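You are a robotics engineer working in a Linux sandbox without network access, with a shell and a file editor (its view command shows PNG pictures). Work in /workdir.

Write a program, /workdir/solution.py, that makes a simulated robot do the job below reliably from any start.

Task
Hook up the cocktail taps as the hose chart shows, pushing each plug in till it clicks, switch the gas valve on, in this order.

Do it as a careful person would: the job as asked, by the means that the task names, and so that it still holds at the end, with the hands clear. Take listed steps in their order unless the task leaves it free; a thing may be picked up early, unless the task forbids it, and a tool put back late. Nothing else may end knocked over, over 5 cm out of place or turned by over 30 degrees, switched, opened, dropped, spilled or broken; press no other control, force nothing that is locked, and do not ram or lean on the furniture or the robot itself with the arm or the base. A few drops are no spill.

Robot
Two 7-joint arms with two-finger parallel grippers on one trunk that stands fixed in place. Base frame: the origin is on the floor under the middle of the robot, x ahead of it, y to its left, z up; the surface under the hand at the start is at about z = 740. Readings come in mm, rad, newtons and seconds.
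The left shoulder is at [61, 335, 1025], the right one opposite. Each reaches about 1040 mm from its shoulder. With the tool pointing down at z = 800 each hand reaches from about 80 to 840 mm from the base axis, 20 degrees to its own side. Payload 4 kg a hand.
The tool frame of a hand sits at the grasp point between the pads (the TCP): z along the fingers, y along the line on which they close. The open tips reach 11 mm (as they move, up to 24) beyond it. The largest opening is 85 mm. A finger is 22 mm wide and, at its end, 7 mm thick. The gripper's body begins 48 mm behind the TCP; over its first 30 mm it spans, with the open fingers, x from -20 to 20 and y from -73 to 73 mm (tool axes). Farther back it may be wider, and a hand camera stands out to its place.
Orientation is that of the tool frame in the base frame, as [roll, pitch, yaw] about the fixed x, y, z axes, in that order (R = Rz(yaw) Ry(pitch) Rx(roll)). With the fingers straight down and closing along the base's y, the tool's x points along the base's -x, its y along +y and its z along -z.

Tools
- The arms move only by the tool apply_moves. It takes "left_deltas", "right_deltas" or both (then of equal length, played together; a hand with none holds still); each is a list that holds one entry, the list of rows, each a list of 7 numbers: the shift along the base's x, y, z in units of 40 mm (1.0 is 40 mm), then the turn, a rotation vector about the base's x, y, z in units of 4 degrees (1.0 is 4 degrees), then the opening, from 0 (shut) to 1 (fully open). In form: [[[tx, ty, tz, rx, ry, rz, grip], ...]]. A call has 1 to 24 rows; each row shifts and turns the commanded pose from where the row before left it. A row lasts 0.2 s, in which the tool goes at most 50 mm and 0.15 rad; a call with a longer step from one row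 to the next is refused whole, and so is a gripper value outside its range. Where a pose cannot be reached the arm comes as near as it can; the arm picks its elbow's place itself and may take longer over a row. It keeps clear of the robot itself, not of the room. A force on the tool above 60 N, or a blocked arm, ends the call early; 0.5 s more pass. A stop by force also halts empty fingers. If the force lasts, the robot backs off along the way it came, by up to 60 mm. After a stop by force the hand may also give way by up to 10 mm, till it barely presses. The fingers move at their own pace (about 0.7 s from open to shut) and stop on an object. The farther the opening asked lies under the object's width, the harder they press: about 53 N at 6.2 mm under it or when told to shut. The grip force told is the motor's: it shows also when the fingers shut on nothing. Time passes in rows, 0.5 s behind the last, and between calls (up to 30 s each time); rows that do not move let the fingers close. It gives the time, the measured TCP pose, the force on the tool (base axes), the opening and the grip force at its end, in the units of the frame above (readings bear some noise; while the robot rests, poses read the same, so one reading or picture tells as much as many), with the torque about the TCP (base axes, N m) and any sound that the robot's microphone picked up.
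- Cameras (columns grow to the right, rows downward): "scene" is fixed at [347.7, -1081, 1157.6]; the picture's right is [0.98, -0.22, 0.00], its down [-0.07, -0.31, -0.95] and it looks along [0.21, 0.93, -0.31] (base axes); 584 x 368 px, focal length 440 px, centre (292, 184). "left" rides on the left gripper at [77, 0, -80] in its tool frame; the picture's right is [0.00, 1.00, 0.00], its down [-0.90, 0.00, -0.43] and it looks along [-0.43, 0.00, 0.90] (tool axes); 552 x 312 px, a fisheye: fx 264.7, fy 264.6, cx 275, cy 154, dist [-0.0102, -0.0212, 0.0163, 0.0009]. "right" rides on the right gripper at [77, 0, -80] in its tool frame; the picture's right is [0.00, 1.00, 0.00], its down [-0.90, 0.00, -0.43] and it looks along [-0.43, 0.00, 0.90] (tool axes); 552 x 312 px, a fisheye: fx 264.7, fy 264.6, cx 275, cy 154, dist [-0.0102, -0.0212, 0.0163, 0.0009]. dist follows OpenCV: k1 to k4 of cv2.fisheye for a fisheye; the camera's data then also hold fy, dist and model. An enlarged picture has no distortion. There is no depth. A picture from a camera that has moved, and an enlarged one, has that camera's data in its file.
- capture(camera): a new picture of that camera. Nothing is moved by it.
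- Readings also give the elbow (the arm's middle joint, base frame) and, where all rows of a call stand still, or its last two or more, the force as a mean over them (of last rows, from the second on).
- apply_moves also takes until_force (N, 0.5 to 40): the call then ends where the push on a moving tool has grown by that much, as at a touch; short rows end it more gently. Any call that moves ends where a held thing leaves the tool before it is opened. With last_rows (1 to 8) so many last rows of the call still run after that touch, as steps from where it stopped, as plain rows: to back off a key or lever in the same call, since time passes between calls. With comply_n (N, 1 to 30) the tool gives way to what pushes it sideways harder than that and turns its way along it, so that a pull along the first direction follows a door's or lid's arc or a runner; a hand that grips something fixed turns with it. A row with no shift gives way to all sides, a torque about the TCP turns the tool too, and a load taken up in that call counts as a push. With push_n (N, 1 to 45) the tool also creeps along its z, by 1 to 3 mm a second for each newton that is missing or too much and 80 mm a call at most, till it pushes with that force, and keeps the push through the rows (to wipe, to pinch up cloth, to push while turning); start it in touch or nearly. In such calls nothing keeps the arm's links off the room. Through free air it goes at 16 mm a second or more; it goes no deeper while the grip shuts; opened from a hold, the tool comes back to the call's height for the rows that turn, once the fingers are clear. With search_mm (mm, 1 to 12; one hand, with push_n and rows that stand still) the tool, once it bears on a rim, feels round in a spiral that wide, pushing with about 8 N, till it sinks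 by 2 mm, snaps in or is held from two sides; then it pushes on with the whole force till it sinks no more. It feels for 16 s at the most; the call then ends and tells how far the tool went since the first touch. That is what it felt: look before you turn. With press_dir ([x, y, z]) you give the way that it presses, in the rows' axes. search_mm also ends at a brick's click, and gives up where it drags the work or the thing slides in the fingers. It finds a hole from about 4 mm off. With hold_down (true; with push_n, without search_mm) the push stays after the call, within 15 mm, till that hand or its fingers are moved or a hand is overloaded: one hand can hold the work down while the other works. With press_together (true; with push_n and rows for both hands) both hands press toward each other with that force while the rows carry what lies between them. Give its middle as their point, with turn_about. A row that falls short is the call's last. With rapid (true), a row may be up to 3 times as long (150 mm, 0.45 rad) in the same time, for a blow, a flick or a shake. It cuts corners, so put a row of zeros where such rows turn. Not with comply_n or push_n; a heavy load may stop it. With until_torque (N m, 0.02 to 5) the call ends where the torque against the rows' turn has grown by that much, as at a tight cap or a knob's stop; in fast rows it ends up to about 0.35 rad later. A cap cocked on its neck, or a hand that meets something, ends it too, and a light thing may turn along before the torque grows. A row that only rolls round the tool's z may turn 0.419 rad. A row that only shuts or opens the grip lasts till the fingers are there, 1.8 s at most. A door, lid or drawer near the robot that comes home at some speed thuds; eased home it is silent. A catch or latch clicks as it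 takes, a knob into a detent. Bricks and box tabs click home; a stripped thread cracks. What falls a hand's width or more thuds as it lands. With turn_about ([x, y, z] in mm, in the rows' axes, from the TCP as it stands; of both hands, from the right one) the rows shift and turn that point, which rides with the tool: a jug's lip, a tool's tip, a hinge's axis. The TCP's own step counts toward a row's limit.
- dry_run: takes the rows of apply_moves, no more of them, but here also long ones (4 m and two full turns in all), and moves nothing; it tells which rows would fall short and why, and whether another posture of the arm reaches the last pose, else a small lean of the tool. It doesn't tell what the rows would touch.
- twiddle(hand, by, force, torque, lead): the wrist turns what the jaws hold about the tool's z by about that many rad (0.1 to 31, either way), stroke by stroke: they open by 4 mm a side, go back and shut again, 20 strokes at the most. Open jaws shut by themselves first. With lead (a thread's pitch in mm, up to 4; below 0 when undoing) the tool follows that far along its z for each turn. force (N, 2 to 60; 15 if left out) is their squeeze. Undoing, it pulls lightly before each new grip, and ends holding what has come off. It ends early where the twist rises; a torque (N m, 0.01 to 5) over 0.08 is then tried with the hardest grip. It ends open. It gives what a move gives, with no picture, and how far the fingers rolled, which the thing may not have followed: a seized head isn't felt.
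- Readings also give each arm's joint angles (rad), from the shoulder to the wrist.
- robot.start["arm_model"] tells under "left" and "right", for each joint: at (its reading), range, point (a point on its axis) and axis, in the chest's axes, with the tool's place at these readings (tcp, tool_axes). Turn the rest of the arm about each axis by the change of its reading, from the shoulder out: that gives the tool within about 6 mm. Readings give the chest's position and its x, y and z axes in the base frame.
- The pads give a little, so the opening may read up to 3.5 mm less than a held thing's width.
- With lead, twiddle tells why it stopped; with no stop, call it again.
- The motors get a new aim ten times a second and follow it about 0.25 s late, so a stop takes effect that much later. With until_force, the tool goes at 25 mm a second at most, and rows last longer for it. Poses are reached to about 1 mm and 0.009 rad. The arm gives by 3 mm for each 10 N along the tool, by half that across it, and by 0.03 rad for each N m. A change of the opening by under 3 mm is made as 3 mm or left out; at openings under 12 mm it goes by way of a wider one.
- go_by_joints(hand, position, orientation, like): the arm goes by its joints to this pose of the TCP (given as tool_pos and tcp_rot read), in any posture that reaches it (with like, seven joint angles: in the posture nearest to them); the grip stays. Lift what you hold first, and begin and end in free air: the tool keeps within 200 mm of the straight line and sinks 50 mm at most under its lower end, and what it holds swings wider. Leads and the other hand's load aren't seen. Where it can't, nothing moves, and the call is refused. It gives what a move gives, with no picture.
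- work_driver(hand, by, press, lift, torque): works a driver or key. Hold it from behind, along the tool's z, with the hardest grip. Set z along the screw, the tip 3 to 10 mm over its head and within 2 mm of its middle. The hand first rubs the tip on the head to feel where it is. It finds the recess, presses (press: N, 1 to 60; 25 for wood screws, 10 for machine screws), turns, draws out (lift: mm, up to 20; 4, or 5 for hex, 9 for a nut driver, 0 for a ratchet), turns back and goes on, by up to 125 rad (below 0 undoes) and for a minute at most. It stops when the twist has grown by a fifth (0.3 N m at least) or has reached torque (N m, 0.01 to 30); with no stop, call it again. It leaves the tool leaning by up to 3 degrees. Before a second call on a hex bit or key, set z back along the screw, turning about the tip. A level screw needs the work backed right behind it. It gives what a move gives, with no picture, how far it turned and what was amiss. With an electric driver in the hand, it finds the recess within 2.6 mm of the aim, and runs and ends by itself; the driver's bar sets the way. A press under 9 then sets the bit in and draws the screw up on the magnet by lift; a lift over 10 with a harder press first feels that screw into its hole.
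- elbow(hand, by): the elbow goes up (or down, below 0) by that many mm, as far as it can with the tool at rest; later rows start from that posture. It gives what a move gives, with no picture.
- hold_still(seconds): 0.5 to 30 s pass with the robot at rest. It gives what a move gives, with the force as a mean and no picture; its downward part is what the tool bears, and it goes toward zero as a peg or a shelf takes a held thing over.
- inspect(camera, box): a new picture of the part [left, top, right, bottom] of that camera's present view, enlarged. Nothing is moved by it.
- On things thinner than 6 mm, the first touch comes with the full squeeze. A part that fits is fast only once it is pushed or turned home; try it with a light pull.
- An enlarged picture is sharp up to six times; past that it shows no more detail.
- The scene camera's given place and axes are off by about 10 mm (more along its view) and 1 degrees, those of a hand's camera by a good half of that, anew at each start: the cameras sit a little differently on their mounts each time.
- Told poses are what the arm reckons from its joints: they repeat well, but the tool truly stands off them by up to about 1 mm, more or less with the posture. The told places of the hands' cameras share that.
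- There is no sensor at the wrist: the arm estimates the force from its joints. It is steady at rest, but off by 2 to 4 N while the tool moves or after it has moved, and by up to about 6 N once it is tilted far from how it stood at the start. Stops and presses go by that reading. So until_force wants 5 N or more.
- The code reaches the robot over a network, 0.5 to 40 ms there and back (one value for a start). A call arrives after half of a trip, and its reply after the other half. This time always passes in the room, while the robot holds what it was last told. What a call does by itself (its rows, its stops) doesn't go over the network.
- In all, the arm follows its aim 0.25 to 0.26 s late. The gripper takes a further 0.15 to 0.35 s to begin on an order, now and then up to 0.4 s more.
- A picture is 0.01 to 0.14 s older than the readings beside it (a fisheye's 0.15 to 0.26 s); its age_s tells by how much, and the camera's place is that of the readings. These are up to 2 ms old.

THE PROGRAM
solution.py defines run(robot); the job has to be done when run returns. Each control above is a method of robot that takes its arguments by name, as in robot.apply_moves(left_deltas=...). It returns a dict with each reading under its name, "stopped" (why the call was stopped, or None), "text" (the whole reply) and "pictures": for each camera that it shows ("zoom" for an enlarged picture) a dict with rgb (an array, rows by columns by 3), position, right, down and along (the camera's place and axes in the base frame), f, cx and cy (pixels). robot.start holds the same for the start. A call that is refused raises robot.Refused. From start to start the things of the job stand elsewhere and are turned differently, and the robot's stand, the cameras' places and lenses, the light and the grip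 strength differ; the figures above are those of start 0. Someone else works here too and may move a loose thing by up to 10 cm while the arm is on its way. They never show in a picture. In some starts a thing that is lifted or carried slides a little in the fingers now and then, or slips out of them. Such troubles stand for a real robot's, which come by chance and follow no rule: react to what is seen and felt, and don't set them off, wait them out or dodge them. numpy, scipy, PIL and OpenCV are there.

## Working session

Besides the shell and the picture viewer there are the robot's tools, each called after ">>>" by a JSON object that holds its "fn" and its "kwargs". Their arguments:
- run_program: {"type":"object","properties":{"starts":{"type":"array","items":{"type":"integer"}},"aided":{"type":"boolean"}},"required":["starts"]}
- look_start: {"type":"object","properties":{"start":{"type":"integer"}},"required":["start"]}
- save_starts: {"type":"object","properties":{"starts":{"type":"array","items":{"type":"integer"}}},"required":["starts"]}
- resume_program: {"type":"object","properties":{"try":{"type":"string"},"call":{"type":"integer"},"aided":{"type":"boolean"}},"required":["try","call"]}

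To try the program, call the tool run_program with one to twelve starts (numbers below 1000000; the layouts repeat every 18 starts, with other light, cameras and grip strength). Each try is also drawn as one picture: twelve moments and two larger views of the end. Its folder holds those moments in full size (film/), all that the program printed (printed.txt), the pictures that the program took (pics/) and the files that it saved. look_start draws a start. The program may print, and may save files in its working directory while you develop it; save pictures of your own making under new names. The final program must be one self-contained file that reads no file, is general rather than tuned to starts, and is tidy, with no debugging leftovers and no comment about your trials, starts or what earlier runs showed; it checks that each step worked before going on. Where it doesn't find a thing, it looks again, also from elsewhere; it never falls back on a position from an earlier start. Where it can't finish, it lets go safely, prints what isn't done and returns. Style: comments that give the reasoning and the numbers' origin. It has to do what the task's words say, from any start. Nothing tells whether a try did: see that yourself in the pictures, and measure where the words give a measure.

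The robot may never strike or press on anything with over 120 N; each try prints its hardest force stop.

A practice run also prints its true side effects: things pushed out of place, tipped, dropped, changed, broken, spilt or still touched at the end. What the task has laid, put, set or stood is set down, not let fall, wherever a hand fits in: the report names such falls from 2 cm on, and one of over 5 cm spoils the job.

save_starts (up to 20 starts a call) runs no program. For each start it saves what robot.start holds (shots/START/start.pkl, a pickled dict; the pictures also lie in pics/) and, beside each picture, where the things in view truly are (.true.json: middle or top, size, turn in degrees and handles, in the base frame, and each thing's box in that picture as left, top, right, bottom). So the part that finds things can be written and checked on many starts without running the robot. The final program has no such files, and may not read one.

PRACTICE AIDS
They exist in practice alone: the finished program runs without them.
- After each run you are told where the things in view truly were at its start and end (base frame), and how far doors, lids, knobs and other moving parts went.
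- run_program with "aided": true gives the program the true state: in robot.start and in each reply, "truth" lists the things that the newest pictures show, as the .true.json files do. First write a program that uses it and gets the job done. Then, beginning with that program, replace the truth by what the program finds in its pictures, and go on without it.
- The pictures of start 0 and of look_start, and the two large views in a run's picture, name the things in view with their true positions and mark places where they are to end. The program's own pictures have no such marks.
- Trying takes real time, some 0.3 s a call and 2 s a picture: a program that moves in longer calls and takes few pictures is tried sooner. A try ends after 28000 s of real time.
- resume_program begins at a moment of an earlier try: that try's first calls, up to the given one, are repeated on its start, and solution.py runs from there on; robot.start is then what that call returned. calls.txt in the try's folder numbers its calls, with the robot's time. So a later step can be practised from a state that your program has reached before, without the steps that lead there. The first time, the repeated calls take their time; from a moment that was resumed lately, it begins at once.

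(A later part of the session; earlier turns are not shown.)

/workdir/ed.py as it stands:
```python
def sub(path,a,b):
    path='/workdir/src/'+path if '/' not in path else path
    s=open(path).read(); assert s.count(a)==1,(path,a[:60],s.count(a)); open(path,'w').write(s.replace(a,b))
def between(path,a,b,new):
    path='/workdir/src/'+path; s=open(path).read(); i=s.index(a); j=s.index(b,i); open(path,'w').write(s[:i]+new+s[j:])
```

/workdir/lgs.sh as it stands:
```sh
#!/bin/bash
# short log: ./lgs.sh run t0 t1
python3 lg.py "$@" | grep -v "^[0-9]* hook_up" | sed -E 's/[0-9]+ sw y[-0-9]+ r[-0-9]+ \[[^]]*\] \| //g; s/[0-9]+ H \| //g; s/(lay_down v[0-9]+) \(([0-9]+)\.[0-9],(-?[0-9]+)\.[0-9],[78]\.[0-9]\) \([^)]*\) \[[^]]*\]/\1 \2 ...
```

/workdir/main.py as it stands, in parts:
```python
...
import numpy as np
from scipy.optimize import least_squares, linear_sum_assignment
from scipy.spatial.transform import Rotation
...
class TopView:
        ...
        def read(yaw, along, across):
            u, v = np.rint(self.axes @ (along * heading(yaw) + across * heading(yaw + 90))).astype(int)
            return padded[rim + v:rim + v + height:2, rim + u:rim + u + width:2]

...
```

>>> {"fn": "run_program", "kwargs": {"starts": [90005,47,540015,369,1800,5403], "aided": true}}

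```text
start 90005: the program ran to its end; ended at 873 s after 415 calls; force stops 0; side effects: none; picture: runs/030_start90005/film.png
truly, at the start (base frame, mm): red hose middle [464.0, 15.0, 744.0]; red plug middle [477.0, 292.0, 748.0], turned -5.0 degrees; red plug middle [449.0, -262.0, 748.0], turned -6.0 degrees; red hose middle [391.0, -246.0, 744.0]; red plug middle [352.0, 28.0, 748.0], turned 5.0 degrees; red plug middle [440.0, -519.0, 748.0], turned 6.0 degrees; white hose middle [388.0, -97.0, 747.0]; white plug middle [501.0, 152.0, 747.0], turned -13.0 degrees; white plug middle [222.0, -318.0, 748.0], turned 142.0 degrees; white hose middle [383.0, -210.0, 748.0]; white plug middle [304.0, 53.0, 747.0], turned 22.0 degrees; white plug middle [395.0, -484.0, 748.0], turned 176.0 degrees; white hose middle [251.0, -174.0, 744.0]; white plug middle [264.0, 103.0, 748.0], turned -3.0 degrees; white plug middle [236.0, -451.0, 748.0], turned -180.0 degrees; gas valve middle [556.0, 190.0, 876.0], turned to 0.0 degrees (shut 0.0, open 90.0)
truly, at the end (base frame, mm): red hose middle [368.0, 138.0, 768.0]; red plug middle [507.0, 220.0, 795.0], turned -131.0 degrees; red plug middle [507.0, 50.0, 795.0], turned 90.0 degrees; red hose middle [379.0, 22.0, 768.0]; red plug middle [507.0, 160.0, 795.0], turned -34.0 degrees; red plug middle [507.0, -120.0, 795.0], turned 92.0 degrees; white hose middle [378.0, -150.0, 767.0]; white plug middle [507.0, -10.0, 795.0], turned -76.0 degrees; white plug middle [507.0, -290.0, 795.0], turned 97.0 degrees; white hose middle [364.0, -403.0, 771.0]; white plug middle [507.0, -350.0, 795.0], turned -90.0 degrees; white plug middle [507.0, -460.0, 795.0], turned -90.0 degrees; white hose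 middle [390.0, -351.0, 767.0]; white plug middle [506.0, -180.0, 795.0], turned -116.0 degrees; white plug middle [507.0, -520.0, 795.0], turned 93.0 degrees; gas valve middle [556.0, 190.0, 876.0], turned to 90.0 degrees (shut 0.0, open 90.0)
truly, parts that move: gas valve turns from 0 (shut) to 90 (open) degrees: 0 at the start, 0 to 90 on the way, 90 at the end
All hoses are in and the gas is on.
seated [0, 1, 2, 3, 4, 5, 6, 7, 8, 9] real 2440

start 47: the program ran to its end; ended at 867 s after 422 calls; force stops 0; side effects: none; picture: runs/030_start47/film.png
truly, at the start (base frame, mm): red hose middle [437.0, -52.0, 744.0]; red plug middle [448.0, 225.0, 748.0], turned -3.0 degrees; red plug middle [426.0, -329.0, 748.0], turned -3.0 degrees; red hose middle [343.0, -65.0, 744.0]; red plug middle [349.0, 213.0, 748.0], turned -2.0 degrees; red plug middle [336.0, -342.0, 748.0], turned -2.0 degrees; white hose middle [492.0, -96.0, 744.0]; white plug middle [488.0, 182.0, 748.0], turned 1.0 degrees; white plug middle [495.0, -373.0, 748.0], turned -20.0 degrees; white hose middle [290.0, -125.0, 744.0]; white plug middle [290.0, 153.0, 748.0], turned 0.0 degrees; white plug middle [289.0, -402.0, 748.0], turned -21.0 degrees; white hose middle [246.0, -110.0, 744.0]; white plug middle [256.0, 167.0, 748.0], turned -2.0 degrees; white plug middle [234.0, -388.0, 748.0], turned -23.0 degrees; gas valve middle [556.0, 240.0, 876.0], turned to 0.0 degrees (shut 0.0, open 90.0)
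truly, at the end (base frame, mm): red hose middle [368.0, 188.0, 768.0]; red plug middle [507.0, 270.0, 795.0], turned -97.0 degrees; red plug middle [507.0, 100.0, 795.0], turned 91.0 degrees; red hose middle [378.0, 72.0, 768.0]; red plug middle [507.0, 210.0, 795.0], turned 26.0 degrees; red plug middle [507.0, -70.0, 795.0], turned 96.0 degrees; white hose middle [377.0, -98.0, 768.0]; white plug middle [507.0, 40.0, 795.0], turned -89.0 degrees; white plug middle [508.0, -240.0, 795.0], turned -92.0 degrees; white hose middle [366.0, -347.0, 769.0]; white plug middle [508.0, -300.0, 795.0], turned -91.0 degrees; white plug middle [508.0, -410.0, 795.0], turned 91.0 degrees; white hose middle [390.0, -301.0, 767.0]; white plug middle [507.0, -130.0, 795.0], turned -85.0 degrees; white plug middle [508.0, -470.0, 795.0], turned 106.0 degrees; gas valve middle [556.0, 240.0, 876.0], turned to 90.0 degrees (shut 0.0, open 90.0)
truly, parts that move: gas valve turns from 0 (shut) to 90 (open) degrees: 0 at the start, 0 to 90 on the way, 90 at the end
All hoses are in and the gas is on.
seated [0, 1, 2, 3, 4, 5, 6, 7, 8, 9] real 2535

start 540015: the program ran to its end; ended at 804 s after 395 calls; force stops 0; side effects: none; picture: runs/030_start540015/film.png
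truly, at the start (base frame, mm): red hose middle [475.0, -47.0, 744.0]; red plug middle [477.0, 230.0, 748.0], turned -1.0 degrees; red plug middle [473.0, -325.0, 748.0], turned -1.0 degrees; red hose middle [319.0, 7.0, 746.0]; red plug middle [284.0, 281.0, 748.0], turned -180.0 degrees; red plug middle [394.0, -259.0, 749.0], turned -6.0 degrees; white hose middle [375.0, 44.0, 744.0]; white plug middle [383.0, 321.0, 748.0], turned -2.0 degrees; white plug middle [366.0, -234.0, 748.0], turned 1.0 degrees; white hose middle [299.0, -181.0, 746.0]; white plug middle [335.0, 92.0, 748.0], turned -31.0 degrees; white plug middle [309.0, -457.0, 748.0], turned -175.0 degrees; white hose middle [238.0, -63.0, 744.0]; white plug middle [230.0, 215.0, 748.0], turned 1.0 degrees; white plug middle [245.0, -340.0, 748.0], turned -14.0 degrees; gas valve middle [556.0, 290.0, 876.0], turned to 0.0 degrees (shut 0.0, open 90.0)
truly, at the end (base frame, mm): red hose middle [368.0, 238.0, 768.0]; red plug middle [507.0, 320.0, 795.0], turned -100.0 degrees; red plug middle [507.0, 150.0, 795.0], turned 91.0 degrees; red hose middle [378.0, 122.0, 768.0]; red plug middle [507.0, 260.0, 795.0], turned -89.0 degrees; red plug middle [507.0, -20.0, 795.0], turned -91.0 degrees; white hose middle [378.0, -50.0, 767.0]; white plug middle [507.0, 90.0, 795.0], turned -83.0 degrees; white plug middle [507.0, -190.0, 795.0], turned 94.0 degrees; white hose middle [364.0, -302.0, 770.0]; white plug middle [507.0, -250.0, 795.0], turned -92.0 degrees; white plug middle [507.0, -360.0, 795.0], turned -88.0 degrees; white hose middle [390.0, -251.0, 768.0]; white plug middle [507.0, -80.0, 795.0], turned -90.0 degrees; white plug middle [507.0, -420.0, 795.0], turned -94.0 degrees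; gas valve middle [556.0, 290.0, 876.0], turned to 90.0 degrees (shut 0.0, open 90.0)
truly, parts that move: gas valve turns from 0 (shut) to 90 (open) degrees: 0 at the start, 0 to 90 on the way, 90 at the end
All hoses are in and the gas is on.
seated [0, 1, 2, 3, 4, 5, 6, 7, 8, 9] real 2309

start 369: the program ran to its end; ended at 803 s after 411 calls; force stops 0; side effects: none; picture: runs/030_start369/film.png
truly, at the start (base frame, mm): red hose middle [507.0, -46.0, 744.0]; red plug middle [479.0, 230.0, 748.0], turned 5.0 degrees; red plug middle [534.0, -322.0, 748.0], turned 5.0 degrees; red hose middle [440.0, -89.0, 744.0]; red plug middle [394.0, 184.0, 748.0], turned 7.0 degrees; red plug middle [491.0, -361.0, 748.0], turned 8.0 degrees; white hose middle [452.0, 116.0, 745.0]; white plug middle [455.0, 393.0, 748.0], turned 179.0 degrees; white plug middle [432.0, -160.0, 748.0], turned -24.0 degrees; white hose middle [335.0, -139.0, 744.0]; white plug middle [332.0, 137.0, 748.0], turned -9.0 degrees; white plug middle [355.0, -415.0, 748.0], turned 0.0 degrees; white hose middle [343.0, 43.0, 746.0]; white plug middle [394.0, 316.0, 748.0], turned 170.0 degrees; white plug middle [289.0, -229.0, 748.0], turned -26.0 degrees; gas valve middle [606.0, 340.0, 876.0], turned to 0.0 degrees (shut 0.0, open 90.0)
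truly, at the end (base frame, mm): red hose middle [418.0, 287.0, 768.0]; red plug middle [557.0, 370.0, 795.0], turned -123.0 degrees; red plug middle [557.0, 200.0, 795.0], turned 90.0 degrees; red hose middle [429.0, 171.0, 767.0]; red plug middle [557.0, 310.0, 795.0], turned -69.0 degrees; red plug middle [557.0, 30.0, 795.0], turned 91.0 degrees; white hose middle [429.0, 2.0, 766.0]; white plug middle [557.0, 140.0, 795.0], turned 85.0 degrees; white plug middle [557.0, -140.0, 795.0], turned 93.0 degrees; white hose middle [415.0, -252.0, 769.0]; white plug middle [557.0, -200.0, 795.0], turned -94.0 degrees; white plug middle [557.0, -310.0, 795.0], turned 96.0 degrees; white hose middle [440.0, -202.0, 766.0]; white plug middle [556.0, -30.0, 795.0], turned 81.0 degrees; white plug middle [557.0, -370.0, 795.0], turned 90.0 degrees; gas valve middle [606.0, 340.0, 876.0], turned to 90.0 degrees (shut 0.0, open 90.0)
truly, parts that move: gas valve turns from 0 (shut) to 90 (open) degrees: 0 at the start, 0 to 90 on the way, 90 at the end
All hoses are in and the gas is on.
seated [0, 1, 2, 3, 4, 5, 6, 7, 8, 9] real 2366

start 1800: the program ran to its end; ended at 828 s after 407 calls; force stops 0; side effects: none; picture: runs/030_start1800/film.png
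truly, at the start (base frame, mm): red hose middle [481.0, -24.0, 744.0]; red plug middle [451.0, 252.0, 748.0], turned 5.0 degrees; red plug middle [510.0, -300.0, 748.0], turned 6.0 degrees; red hose middle [425.0, -66.0, 744.0]; red plug middle [390.0, 209.0, 748.0], turned 5.0 degrees; red plug middle [497.0, -333.0, 748.0], turned -159.0 degrees; white hose middle [531.0, -102.0, 744.0]; white plug middle [476.0, 170.0, 748.0], turned 11.0 degrees; white plug middle [585.0, -374.0, 748.0], turned 3.0 degrees; white hose middle [434.0, -263.0, 745.0]; white plug middle [447.0, 13.0, 748.0], turned -11.0 degrees; white plug middle [455.0, -539.0, 748.0], turned -171.0 degrees; white hose middle [361.0, -153.0, 744.0]; white plug middle [358.0, 125.0, 748.0], turned 0.0 degrees; white plug middle [364.0, -430.0, 748.0], turned -16.0 degrees; gas valve middle [656.0, 190.0, 876.0], turned to 0.0 degrees (shut 0.0, open 90.0)
truly, at the end (base frame, mm): red hose middle [468.0, 138.0, 768.0]; red plug middle [607.0, 220.0, 795.0], turned -92.0 degrees; red plug middle [607.0, 50.0, 795.0], turned 92.0 degrees; red hose middle [478.0, 23.0, 768.0]; red plug middle [607.0, 160.0, 795.0], turned 89.0 degrees; red plug middle [607.0, -120.0, 795.0], turned 93.0 degrees; white hose middle [478.0, -150.0, 767.0]; white plug middle [607.0, -10.0, 795.0], turned -88.0 degrees; white plug middle [608.0, -290.0, 795.0], turned 102.0 degrees; white hose middle [465.0, -402.0, 770.0]; white plug middle [608.0, -350.0, 795.0], turned -91.0 degrees; white plug middle [608.0, -460.0, 795.0], turned -92.0 degrees; white hose middle [491.0, -352.0, 767.0]; white plug middle [607.0, -180.0, 795.0], turned -85.0 degrees; white plug middle [608.0, -520.0, 795.0], turned 91.0 degrees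; gas valve middle [656.0, 190.0, 876.0], turned to 90.0 degrees (shut 0.0, open 90.0)
truly, parts that move: gas valve turns from 0 (shut) to 90 (open) degrees: 0 at the start, 0 to 90 on the way, 90 at the end
All hoses are in and the gas is on.
seated [0, 1, 2, 3, 4, 5, 6, 7, 8, 9] real 2283

start 5403: the program ran to its end; ended at 851 s after 440 calls; force stops 0; side effects: none; picture: runs/030_start5403/film.png
truly, at the start (base frame, mm): red hose middle [512.0, 61.0, 745.0]; red plug middle [479.0, 337.0, 748.0], turned 2.0 degrees; red plug middle [564.0, -211.0, 753.0], turned 173.0 degrees; red hose middle [562.0, -166.0, 744.0]; red plug middle [582.0, 111.0, 748.0], turned -5.0 degrees; red plug middle [543.0, -443.0, 748.0], turned -5.0 degrees; white hose middle [531.0, -71.0, 745.0]; white plug middle [577.0, 203.0, 748.0], turned 170.0 degrees; white plug middle [490.0, -346.0, 748.0], turned -10.0 degrees; white hose middle [423.0, -251.0, 744.0]; white plug middle [414.0, 25.0, 748.0], turned -7.0 degrees; white plug middle [460.0, -526.0, 748.0], turned -170.0 degrees; white hose middle [372.0, 15.0, 744.0]; white plug middle [411.0, 289.0, 748.0], turned -8.0 degrees; white plug middle [338.0, -261.0, 748.0], turned -9.0 degrees; gas valve middle [656.0, 240.0, 876.0], turned to 0.0 degrees (shut 0.0, open 90.0)
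truly, at the end (base frame, mm): red hose middle [478.0, 72.0, 768.0]; red plug middle [607.0, 210.0, 795.0], turned -62.0 degrees; red plug middle [607.0, -70.0, 795.0], turned 95.0 degrees; red hose middle [468.0, 188.0, 768.0]; red plug middle [607.0, 270.0, 795.0], turned -124.0 degrees; red plug middle [607.0, 100.0, 795.0], turned 91.0 degrees; white hose middle [478.0, -99.0, 767.0]; white plug middle [607.0, 40.0, 795.0], turned -86.0 degrees; white plug middle [607.0, -240.0, 795.0], turned 95.0 degrees; white hose middle [465.0, -353.0, 771.0]; white plug middle [607.0, -300.0, 795.0], turned -92.0 degrees; white plug middle [608.0, -410.0, 795.0], turned 88.0 degrees; white hose middle [491.0, -301.0, 767.0]; white plug middle [607.0, -130.0, 795.0], turned -88.0 degrees; white plug middle [608.0, -469.0, 795.0], turned 94.0 degrees; gas valve middle [656.0, 240.0, 876.0], turned to 90.0 degrees (shut 0.0, open 90.0)
truly, parts that move: gas valve turns from 0 (shut) to 90 (open) degrees: 0 at the start, 0 to 90 on the way, 90 at the end
All hoses are in and the gas is on.
seated [0, 1, 2, 3, 4, 5, 6, 7, 8, 9] real 2380
```

```bash
cd /workdir; for r in 90005 47 540015 369 1800 5403; do echo "== $r"; ./lgs.sh 030_start$r 0 2000 | cut -c1-330 | grep -E "tow|False|None|REF|SHORT|rake| F " ; done | head -70
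```

```text
== 90005
379 survey v42 <r 171,87> <r 127,-455 y-83> <r 72,-448 y-96> <r 45,97 y85> <w 302,-492 y-134> <w 15,-33 y70 s0.57> | 385 rake L <w 13,-31 y69> | 400 poise L
416 survey v47 <r 171,87> <r 70,-444 y-93> <r 127,-456 y-83> <r 100,98 y82> <w 307,-498 y-136> <w 95,-22 y85> | 429 cl [L tow r0 c61] T 14.9 | 440 put_down <w 210,-1> | 449 cl [L firm r0 c1] T 16.1 | 480 poise R | 502 lay_down v50 137,-93 | 507 wt v51 <w 156,-94 y-98> | 518 cl [R a-2.0 o23 firm r0 c8] T 16.1 | 542 Pr18 | 560 Pl1
== 47
326 survey v34 <r 95,-566 y-93> <r 184,-579 y-91> <r 73,-18 y86> <r 171,-30> <w 26,-611> <w 31,-61> | 334 rake L <w 31,-61> | 350 poise L
366 survey v39 <r 96,-566 y-92> <r 185,-579 y-91> <r 170,-30> <r 129,-21 y98> <w 26,-608> <w 108,-67 y102> | 380 cl [L tow r0 c61] T 15.8 | 391 put_down <w 220,-60> | 400 cl [L firm r0 c1] T 14.8 | 449 lay_down v42 144,-199 | 453 wt v43 <w 167,-203 y-96> | 463 descend 3.9 (168.3,-229.9,28.4) | 464 cl [R a30 o18 tow r0 c56] T 7.9
== 540015
185 survey v24 <r 236,-13> <r 42,-63 y89> <r 47,-612> <r 128,-547 y-72> <w 154,-520 y-92> <w 185,-201 y74> <w 137,27 y89> <w 212,-744 y-85> | 199 cl [L firm r0 c1] T 15.2 | 252 lay_down v26 96,-178 | 255 wt v27 <w 140,-179 y-93> | 266 cl [R tow r0 c49] T 15.5 | 274 put_down <w 90,-179 y-85 s0.67> | 282 cl [R firm r0 c2] T 16.1 |
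334 survey v35 <r 236,-13> <r 47,-612> <r 42,-64 y89> <r 130,-550 y-71> <w 136,28 y88> <w 153,-521> | 348 cl [L tow r-16 c31] T 15.2 | 362 put_down <r 90,90> | 362 clear_way True | 362 poise R
494 survey v51 <r 241,-8 y98> <r 90,91 y91> <r 111,-540 y-76> | 507 cl [L firm r10 c4] T 15.5 | 546 REFUSED go_by_joints it found no way there; nothing moved | 561 lay_down v53 152,-154 | 564 wt v54 <r 146,-157 y-94> | 576 cl [R firm r0 c2] T 15.2 | 598 Pr22 | 619 Pl23
== 369
== 1800
367 survey v44 <r 229,16 y97> <r 168,58 y98> <r 110,-487 y-80> <w 35,-562 y-80> <w 142,-24 y100> | 382 cl [L tow r0 c58] T 15.9 | 390 put_down <w 101,-15> | 398 cl [L firm r0 c2] T 15.9 | 442 lay_down v47 103,-101 | 446 wt v48 <w 102,-103 y-88> | 458 cl [R firm r0 c2] T 15.9 | 482 Pr18 | 502 Pl22
== 5403
49 survey v17 <r 140,91 y92> <r 54,-446 y-80> <r 77,-680 y-95> <r 39,-135 y86> <w 281,-497 y-98> <w 207,-221 y84> <w 210,44 y82> <w 129,-583 y-99> <w 43,-43 y81> <w 160,-763 y-82> | 66 descend 7.2 (49.3,-162.5,33.6) | 70 cl [L a-30 o20 tow r-16 c62] False gap 22.9 | 70 clear_way True
73 survey v23 <r 140,91 y92> <r 76,-680 y-94> <r 38,-135 y86> <r 63,-448 y-73> <r 63,-411 y-91> <w 128,-583 y-99> <w 210,44 y82> <w 281,-497 y-98> <w 207,-221 y85> <w 44,-43 y78> <w 159,-763 y-86> | 83 rake L <r 38,-133 y86> | 97 clear_way True | 97 poise L
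372 survey v58 <r 140,92 y92> <r 100,-133 y91> <r 69,-447 y-66> <r 76,-675 y-90 s0.59> <w 128,-585 y-96> <w 97,-41 y81> | 388 cl [L tow r0 c55] T 16.1 | 405 put_down <r 91,90> | 405 clear_way True
409 survey v65 <r 90,89> <r 140,92 y92> <r 48,-454 y-86> <r 69,-447 y-74> <w 117,-39> <w 128,-586 y-95> | 421 descend 3.0 (116.2,-71.3,27.3) | 422 cl [L a-30 o20 tow r0 c47] T 9.3 | 431 put_down <w 170,-14> | 440 cl [L firm r0 c1] T 16.1 | 482 lay_down v68 199,-145 | 485 wt v69 <w 187,-144 y-88> | 496 cl [R firm r0 c2] T 16.1 | 
```

```bash
cd /workdir && cat src/c_station.py src/d_chart.py src/f_checks.py; python3 -m pyflakes main.py 2>&1 | head
```

```text
# ---------------------------------------------------------------------------- the units

@dataclass
class Station:
    """The row of units: the middle between the GAS sockets, and the way plugs go in."""
    origin: np.ndarray
    yaw: float

    @property
    def inward(self):
        return heading(self.yaw)

    @property
    def left(self):
        return heading(self.yaw + 90)

    def place(self, out, side, height):
        """The point `out` before the fronts, `side` left of GAS, `height` over the table."""
        return self.origin - out * self.inward + side * self.left + (height - SOCKET_HEIGHT) * UP

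    def out(self, points):
        return (self.origin - points) @ self.inward

    def side(self, points):
        return (points - self.origin) @ self.left

    def on_counter(self, points, margin=0.0):
        """Whether places lie on the free counter, `margin` inside its three edges."""
        out, side = self.out(points), self.side(points)
        return ((out > 8) & (out < COUNTER_DEPTH - margin)
                & (side < COUNTER_ENDS[0] - margin) & (side > COUNTER_ENDS[1] + margin))

    def socket(self, port):
        return self.place(0, PORT_SIDES[port], SOCKET_HEIGHT)

    def home(self, port):
        """Where the middle of a plug is when it has clicked in."""
        return self.place(BODY_HALF, PORT_SIDES[port], SOCKET_HEIGHT)


def find_station(views):
    """Roughly place the row by its red, yellow, green and blue labels, or give None.

    The kegs and the chart have these colours too, but only the labels stand in one
    line at the labels' height with bare steel right under them.
    """
    step = 4.0
    places = grid([650, 0, 0], [0, 1, 0], [1, 0, 0], 720, 300, step)
    label, steel = places + (TABLE + LABEL_HEIGHT) * UP, places + (TABLE + 35) * UP
    evidence = np.zeros((4,) + places.shape[:2], np.float32)
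    for view in views:
        tint = chroma(log_colour(view.sample(label))) - chroma(log_colour(view.sample(steel)))
        seen = view.shows(label) & view.shows(steel)
        for k, hue in enumerate(LABEL_HUES):
            strength = (np.clip(hue_strength(tint, hue) / 0.3, 0, 1) * seen).astype(np.float32)
            strip = cv2.blur(strength, (int(112 / step) | 1, 3))
            evidence[k] = np.maximum(evidence[k], cv2.GaussianBlur(strip, (0, 0), 1.0))
    best = (0.0, None)
    for yaw in np.arange(-20.0, 20.1, 1.0):
        shifted = []
        for k in range(4):
            dx, dy, _ = -heading(yaw + 90) * UNIT_PITCH * k / step
            shifted.append(cv2.warpAffine(evidence[k], np.float32([[1, 0, -dy], [0, 1, -dx]]),
                                          evidence.shape[:0:-1]))
        total = np.sqrt(np.array(shifted)).mean(0)      # the root favours all four over a few
        at = np.unravel_index(total.argmax(), total.shape)
        if total[at] > best[0]:
            best = (total[at], Station(places[at] + (TABLE + SOCKET_HEIGHT) * UP, yaw))
    return best[1] if best[0] > 0.5 else None


def find_socket(view, station, guess, reach):
    """Where the view's ray to the socket near `guess` meets the fronts, or None.

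    A socket is a dark hole in a brass hexagon 17 mm across; the brass tells it from
    the letters and screws beside it.
    """
    step, ring = 0.25, 7.5
    places = grid(guess, -station.left, -UP, reach + 13, reach + 13, step)
    logs = log_colour(view.sample(places))
    radius = np.linalg.norm(grid([0, 0], [1, 0], [0, 1], 13, 13, step), axis=-1)

    def mean_over(values, inner, outer):
        weight = np.clip((outer - radius) / step, 0, 1) * np.clip((radius - inner) / step, 0, 1)
        return cv2.filter2D(values, -1, (weight / weight.sum()).astype(np.float32))

    red, warm = logs[..., 0].copy(), logs[..., 0] - logs[..., 2]
    hole = mean_over(red, HOLE_RADIUS, ring) - mean_over(red, -1, HOLE_RADIUS)
    brass = mean_over(warm, 5.5, 8.0) - mean_over(warm, 10.5, 13.0)
    allowed = (np.abs(places - guess).max(-1) <= reach) & (brass > 0.1) & view.shows(places, 12)
    hole = np.where(allowed, hole, 0)
    at = np.unravel_index(hole.argmax(), hole.shape)
    return places[at] if hole[at] > 0.15 else None


def sight_sockets(view, station, reach):
    """The sockets that a view shows near where they are expected, as (port, pixel)."""
    sightings = []
    for port in range(len(PORTS)):
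        guess = station.socket(port)
        # Farther off or at a flatter angle a hole is only a few pixels wide.
        line = guess - view.position
        if view.shows(guess, 20) and np.linalg.norm(line) < 380 and unit(line) @ station.inward > 0.4:
            found = find_socket(view, station, guess, reach)
            if found is not None:
                sightings.append((port, view.pixel(found)))
    return sightings


def calibrate(views, station, told):
    """Fit the row's place and both cameras' mounts to the sockets seen in the views.

    `views` holds (hand, view) and `told` the mounts as the robot tells them. Gives the
    station, the mounts and for each hand how many sightings agree with the fit.
    """
    def unpack(p):
        mounts = {hand: (told[hand][0] + q[:3],
                         Rotation.from_rotvec(q[3:], degrees=True).as_matrix() @ told[hand][1])
                  for hand, q in zip(told, p[4:].reshape(2, 6))}
        return Station(station.origin + p[:3], station.yaw + p[3]), mounts

    def misses(p, sightings):
        """By how many mm each sighting's ray passes its socket."""
        row, mounts = unpack(p)
        gaps = []
        for hand, view, port, pixel in sightings:
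            view = view.remounted(mounts[hand])
            gaps.append(np.cross(row.socket(port) - view.position, view.ray(pixel)))
        return np.reshape(gaps, (-1, 3))

    # What may be expected of each unknown: the labels give the row to 20 mm and 2 degrees,
    # the table's height is told, and the mounts are off by about 6 mm and 0.6 degrees.
    spread = np.array([20, 20, 1, 2] + ([6] * 3 + [0.6] * 3) * 2)
    p = np.zeros(len(spread))
    for reach, tolerance in ((26, 2.0), (5, 0.7)):
        row, mounts = unpack(p)
        sightings = [(hand, view, *s) for hand, view in views
                     for s in sight_sockets(view.remounted(mounts[hand]), row, reach)]
        p = least_squares(lambda p: np.r_[misses(p, sightings).ravel() / tolerance, p / spread],
                          p, loss="cauchy", x_scale=spread).x
    good = np.linalg.norm(misses(p, sightings), axis=1) < 2
    counts = {hand: sum(ok for ok, s in zip(good, sightings) if s[0] == hand) for hand in told}
    return (*unpack(p), counts)


# ---------------------------------------------------------------------------- the chart

def chart_blocks(view, station):
    """Flatten the chart: give the places of a picture of it, 100 pixels to a block, or None.

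    The chart stands upright behind the row. Its distance does not matter, so the view
    is cast on any plane along the row and scaled by the blocks found there.
    """
    middle = view.position + 500 * station.inward
    places = grid(middle, -station.left, -UP, 640, 300, 2.0)
    logs = log_colour(view.sample(places))
    seen = view.shows(places)
    tint = chroma(logs)
    light = logs.mean(-1)
    tint -= np.median(tint[seen & (light > np.percentile(light[seen], 40))], axis=0) * 0.5
    blobs = []
    for hue in LABEL_HUES[[0, 2, 3]]:           # the wooden wall is too like the yellow block
        mask = ((hue_strength(tint, hue) > 0.2) & seen).astype(np.uint8)
        mask = cv2.morphologyEx(mask, cv2.MORPH_CLOSE, np.ones((1, 5), np.uint8))
        filled = np.zeros_like(mask)
        outlines, _ = cv2.findContours(mask, cv2.RETR_EXTERNAL, cv2.CHAIN_APPROX_SIMPLE)
        cv2.drawContours(filled, outlines, -1, 1, -1)
        filled = cv2.morphologyEx(filled, cv2.MORPH_OPEN, np.ones((13, 13), np.uint8))
        boxes = cv2.connectedComponentsWithStats(filled)[2][1:, :4].astype(float)
        # Each block goes by the middle of its top edge: below, lines of its colour hang on.
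        blobs.append([(np.array([u + (width - 1) / 2, v]), width) for u, v, width, height in boxes
                      if 0.6 < width / height < 1.6])
    best = (0.25, None)
    for red, red_width in blobs[0]:
        for green, green_width in blobs[1]:
            for blue, blue_width in blobs[2]:
                pitch = (blue - red) / 3
                if pitch[0] < 15:
                    continue
                widths = np.array([red_width, green_width, blue_width]) / pitch[0]
                misfit = (np.linalg.norm(green - red - 2 * pitch) / pitch[0]
                          + np.abs(widths - CHART_BLOCK).mean() + abs(pitch[1] / pitch[0]))
                if misfit < best[0]:
                    best = (misfit, (green, pitch))
    if best[1] is None:
        return None
    green, pitch = best[1]
    across = 2.0 * (-station.left * pitch[0] - UP * pitch[1]) / 100
    down = np.cross(station.inward, across)
    down *= -np.sign(down[2])
    start = places[0, 0] + 2.0 * (-station.left * green[0] - UP * green[1])
    return grid(start + 90 * down, across, down, 260, 100, 1.0)


CHART_BLOCK = 0.86               # a block's width, in pitches
CHART_PORT = 22                  # its ports lie so many hundredths of a pitch beside its middle
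CHART_LINE = 8                   # the width of a drawn hose, in hundredths of a pitch


def read_chart(view, station):
    """The chart's lines as (port, port, colour), or None if they don't add up.

    Every line runs down from a port, across, and up to another. So each port's line is
    followed down to where it ends and then sideways to where that ends; crossing lines
    don't break a run. Both ends of a line have to name each other.
    """
    places = chart_blocks(view, station)
    if places is None:
        return None
    top = 98                                    # a little under the blocks' lower edge
    places = places[top:]
    if not view.shows(places[:85, 20:-20]).all():
        return None
    logs = log_colour(view.sample(places))
    green = cv2.GaussianBlur(logs[..., 1].copy(), (0, 0), 0.7)
    # Red lines are dark in green; white ones have dark outlines, which closing joins.
    ink = cv2.morphologyEx(green, cv2.MORPH_BLACKHAT, disc(2 * CHART_LINE))
    ink = cv2.morphologyEx(ink, cv2.MORPH_CLOSE, np.ones((CHART_LINE + 1,) * 2, np.uint8))
    redness = chroma(logs)[..., 0] - np.median(chroma(logs)[..., 0])
    columns = []
    for port in range(len(PORTS)):
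        guess = 60 + 100 * (port // 2) + (CHART_PORT if port % 2 else -CHART_PORT)
        near = np.arange(guess - 7, guess + 8)
        profile = cv2.blur(ink[:8].mean(0)[None], (CHART_LINE - 1, 1))[0]
        columns.append(near[profile[near].argmax()])
    faintest = min(ink[:8, c].mean() for c in columns)
    drawn = cv2.dilate(ink, np.ones((3, 3), np.uint8)) > max(0.5 * faintest, 0.04)

    def run(cells):
        return len(cells) if cells.all() else int(cells.argmin())

    partners = []
    for column in columns:
        row = max(0, run(drawn[:, column]) - CHART_LINE // 2 - 2)
        right, left = run(drawn[row, column:]), run(drawn[row, column::-1])
        end = column + (right - CHART_LINE // 2 if right > left else CHART_LINE // 2 - left)
        partners.append(int(np.abs(np.array(columns) - end).argmin()))
    colours = ["red" if redness[:8, c].mean() > 0.4 else "white" for c in columns]
    if any(j == i or partners[j] != i or colours[i] != colours[j] for i, j in enumerate(partners)):
        return None
    return [(i, j, colours[i]) for i, j in enumerate(partners) if i < j]


def seated_plug(view, station, port, colour):
    """The plug seen in this socket, or None. The nipple is hidden, so it scores less."""
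    home = Plug(colour, station.home(port), station.inward)
    plug = fit_level(view, home, 10, 1.5, 2, starts=(0, -5, -10))
    return plug if plug.score > 0.3 else None


# ---------------------------------------------------------------------------- the valve

def find_handle(view, station):
    """The yellow handle's middle and its turn from OFF (along the row), or None."""
    step = 0.5
    places = grid(station.place(*HANDLE_PLACE), station.left, station.inward, 48, 48, step)
    logs = cv2.GaussianBlur(log_colour(view.sample(places)), (0, 0), 1.5)
    yellow = logs[..., 1] - logs[..., 2]
    mask = (yellow > np.median(yellow) + 0.3).astype(np.uint8)
    mask = cv2.morphologyEx(mask, cv2.MORPH_OPEN, disc(8 / step))        # drops the copper pipe
    labels = cv2.connectedComponents(mask)[1]
    label = labels[len(labels) // 2, len(labels) // 2]
    if label == 0:
        return None
    points = places[labels == label]
    spreads, ways = np.linalg.eigh(np.cov(points[:, :2].T))
    length = math.sqrt(12 * spreads[1])                                  # of an even bar
    if not 0.8 < length / (2 * HANDLE_HALF[0]) < 1.4:
        return None
    turned = math.degrees(math.atan2(ways[1, 1], ways[0, 1])) - station.yaw - 90
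    return points.mean(0), (turned + 45) % 180 - 45
python3.13: No module named pyflakes
```

```bash
cd /workdir && cat > unused.py <<'EOF'
import ast,re,collections
src=open('main.py').read(); T=ast.parse(src)
loads=collections.Counter()
for n in ast.walk(T):
    if isinstance(n,ast.Name) and isinstance(n.ctx,ast.Load): loads[n.id]+=1
    if isinstance(n,ast.Attribute) and isinstance(n.ctx,ast.Load): loads[n.attr]+=1
for n in ast.walk(T):
    if isinstance(n,(ast.FunctionDef,ast.ClassDef)) and not loads[n.name] and not n.name.startswith('__'): print('def',n.name)
    if isinstance(n,ast.Attribute) and isinstance(n.ctx,ast.Store) and not loads[n.attr]: print('attr',n.attr)
    if isinstance(n,ast.alias) and not loads[n.asname or n.name]: print('import',n.name)
    if isinstance(n,ast.FunctionDef):
        L={m.id for m in ast.walk(n) if isinstance(m,ast.Name) and isinstance(m.ctx,ast.Load)}
        S={m.id for m in ast.walk(n) if isinstance(m,ast.Name) and isinstance(m.ctx,ast.Store)}|{a.arg for a in n.args.args}
        u=S-L-{'_','self'}
        if u: print(n.name,u)
for n in T.body:
    if isinstance(n,ast.Assign):
        for m in ast.walk(n):
            if isinstance(m,ast.Name) and isinstance(m.ctx,ast.Store) and not loads[m.id]: print('const',m.id)
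EOF
python3 unused.py; grep -n -i -E "trial|start [0-9]|earlier run|debug|open\(|pickle|truth|print\(" main.py; awk 'length>120' main.py | wc -l; tail -c 200 main.py | cat -A | tail -2 | cut -c1-150
```

```text
import linear_sum_assignment
1909:            print("Stopped:", trouble)
1910:    print("Not done: " + ", ".join(job.undone()) if job.undone() else "All hoses are in and the gas is on.")
0
            print("Stopped:", trouble)$
    print("Not done: " + ", ".join(job.undone()) if job.undone() else "All hoses are in and the gas is on.")$
```

```bash
cd /workdir && cat > e1.py <<'EOF'
from ed import *
sub('a_head.py','from scipy.optimize import least_squares, linear_sum_assignment','from scipy.optimize import least_squares')
EOF
python3 e1.py && ./build.sh && python3 unused.py; ./py mock.py "range(18)" 0.03 5 2>&1 | grep -v "^All hoses" | cut -c1-120 | tr '\n' ';'; cp main.py solution.py; cp main.py main031.py
```

```text
Traceback (most recent call last):;  File "/workdir/mock.py", line 97, in <module>;    for lay in eval(sys.argv[1]): go(lay,float(sys.argv[2]),lay+(int(sys.argv[3]) if len(sys.argv)>3 else 0));                                  ~~^^^^^^^^^^^^^^^^^^^^^^^^^^^^^^^^^^^^^^^^^^^^^^^^^^^^^^^^^^^^^^^^^^^^^^^^^;  File "/workdir/mock.py", line 69, in go;    M=Mock(lay,p,seed); dev.S['calls']=0;  File "/workdir/mock.py", line 16, in __init__;    for i,j in zip(*linear_sum_assignment([[abs(distance(a.at,b.at)-545) for b in Tl] for a in H])): s.mate[H[i]]=Tl[j];;                    ^^^^^^^^^^^^^^^^^^^^^;NameError: name 'linear_sum_assignment' is not defined;
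```

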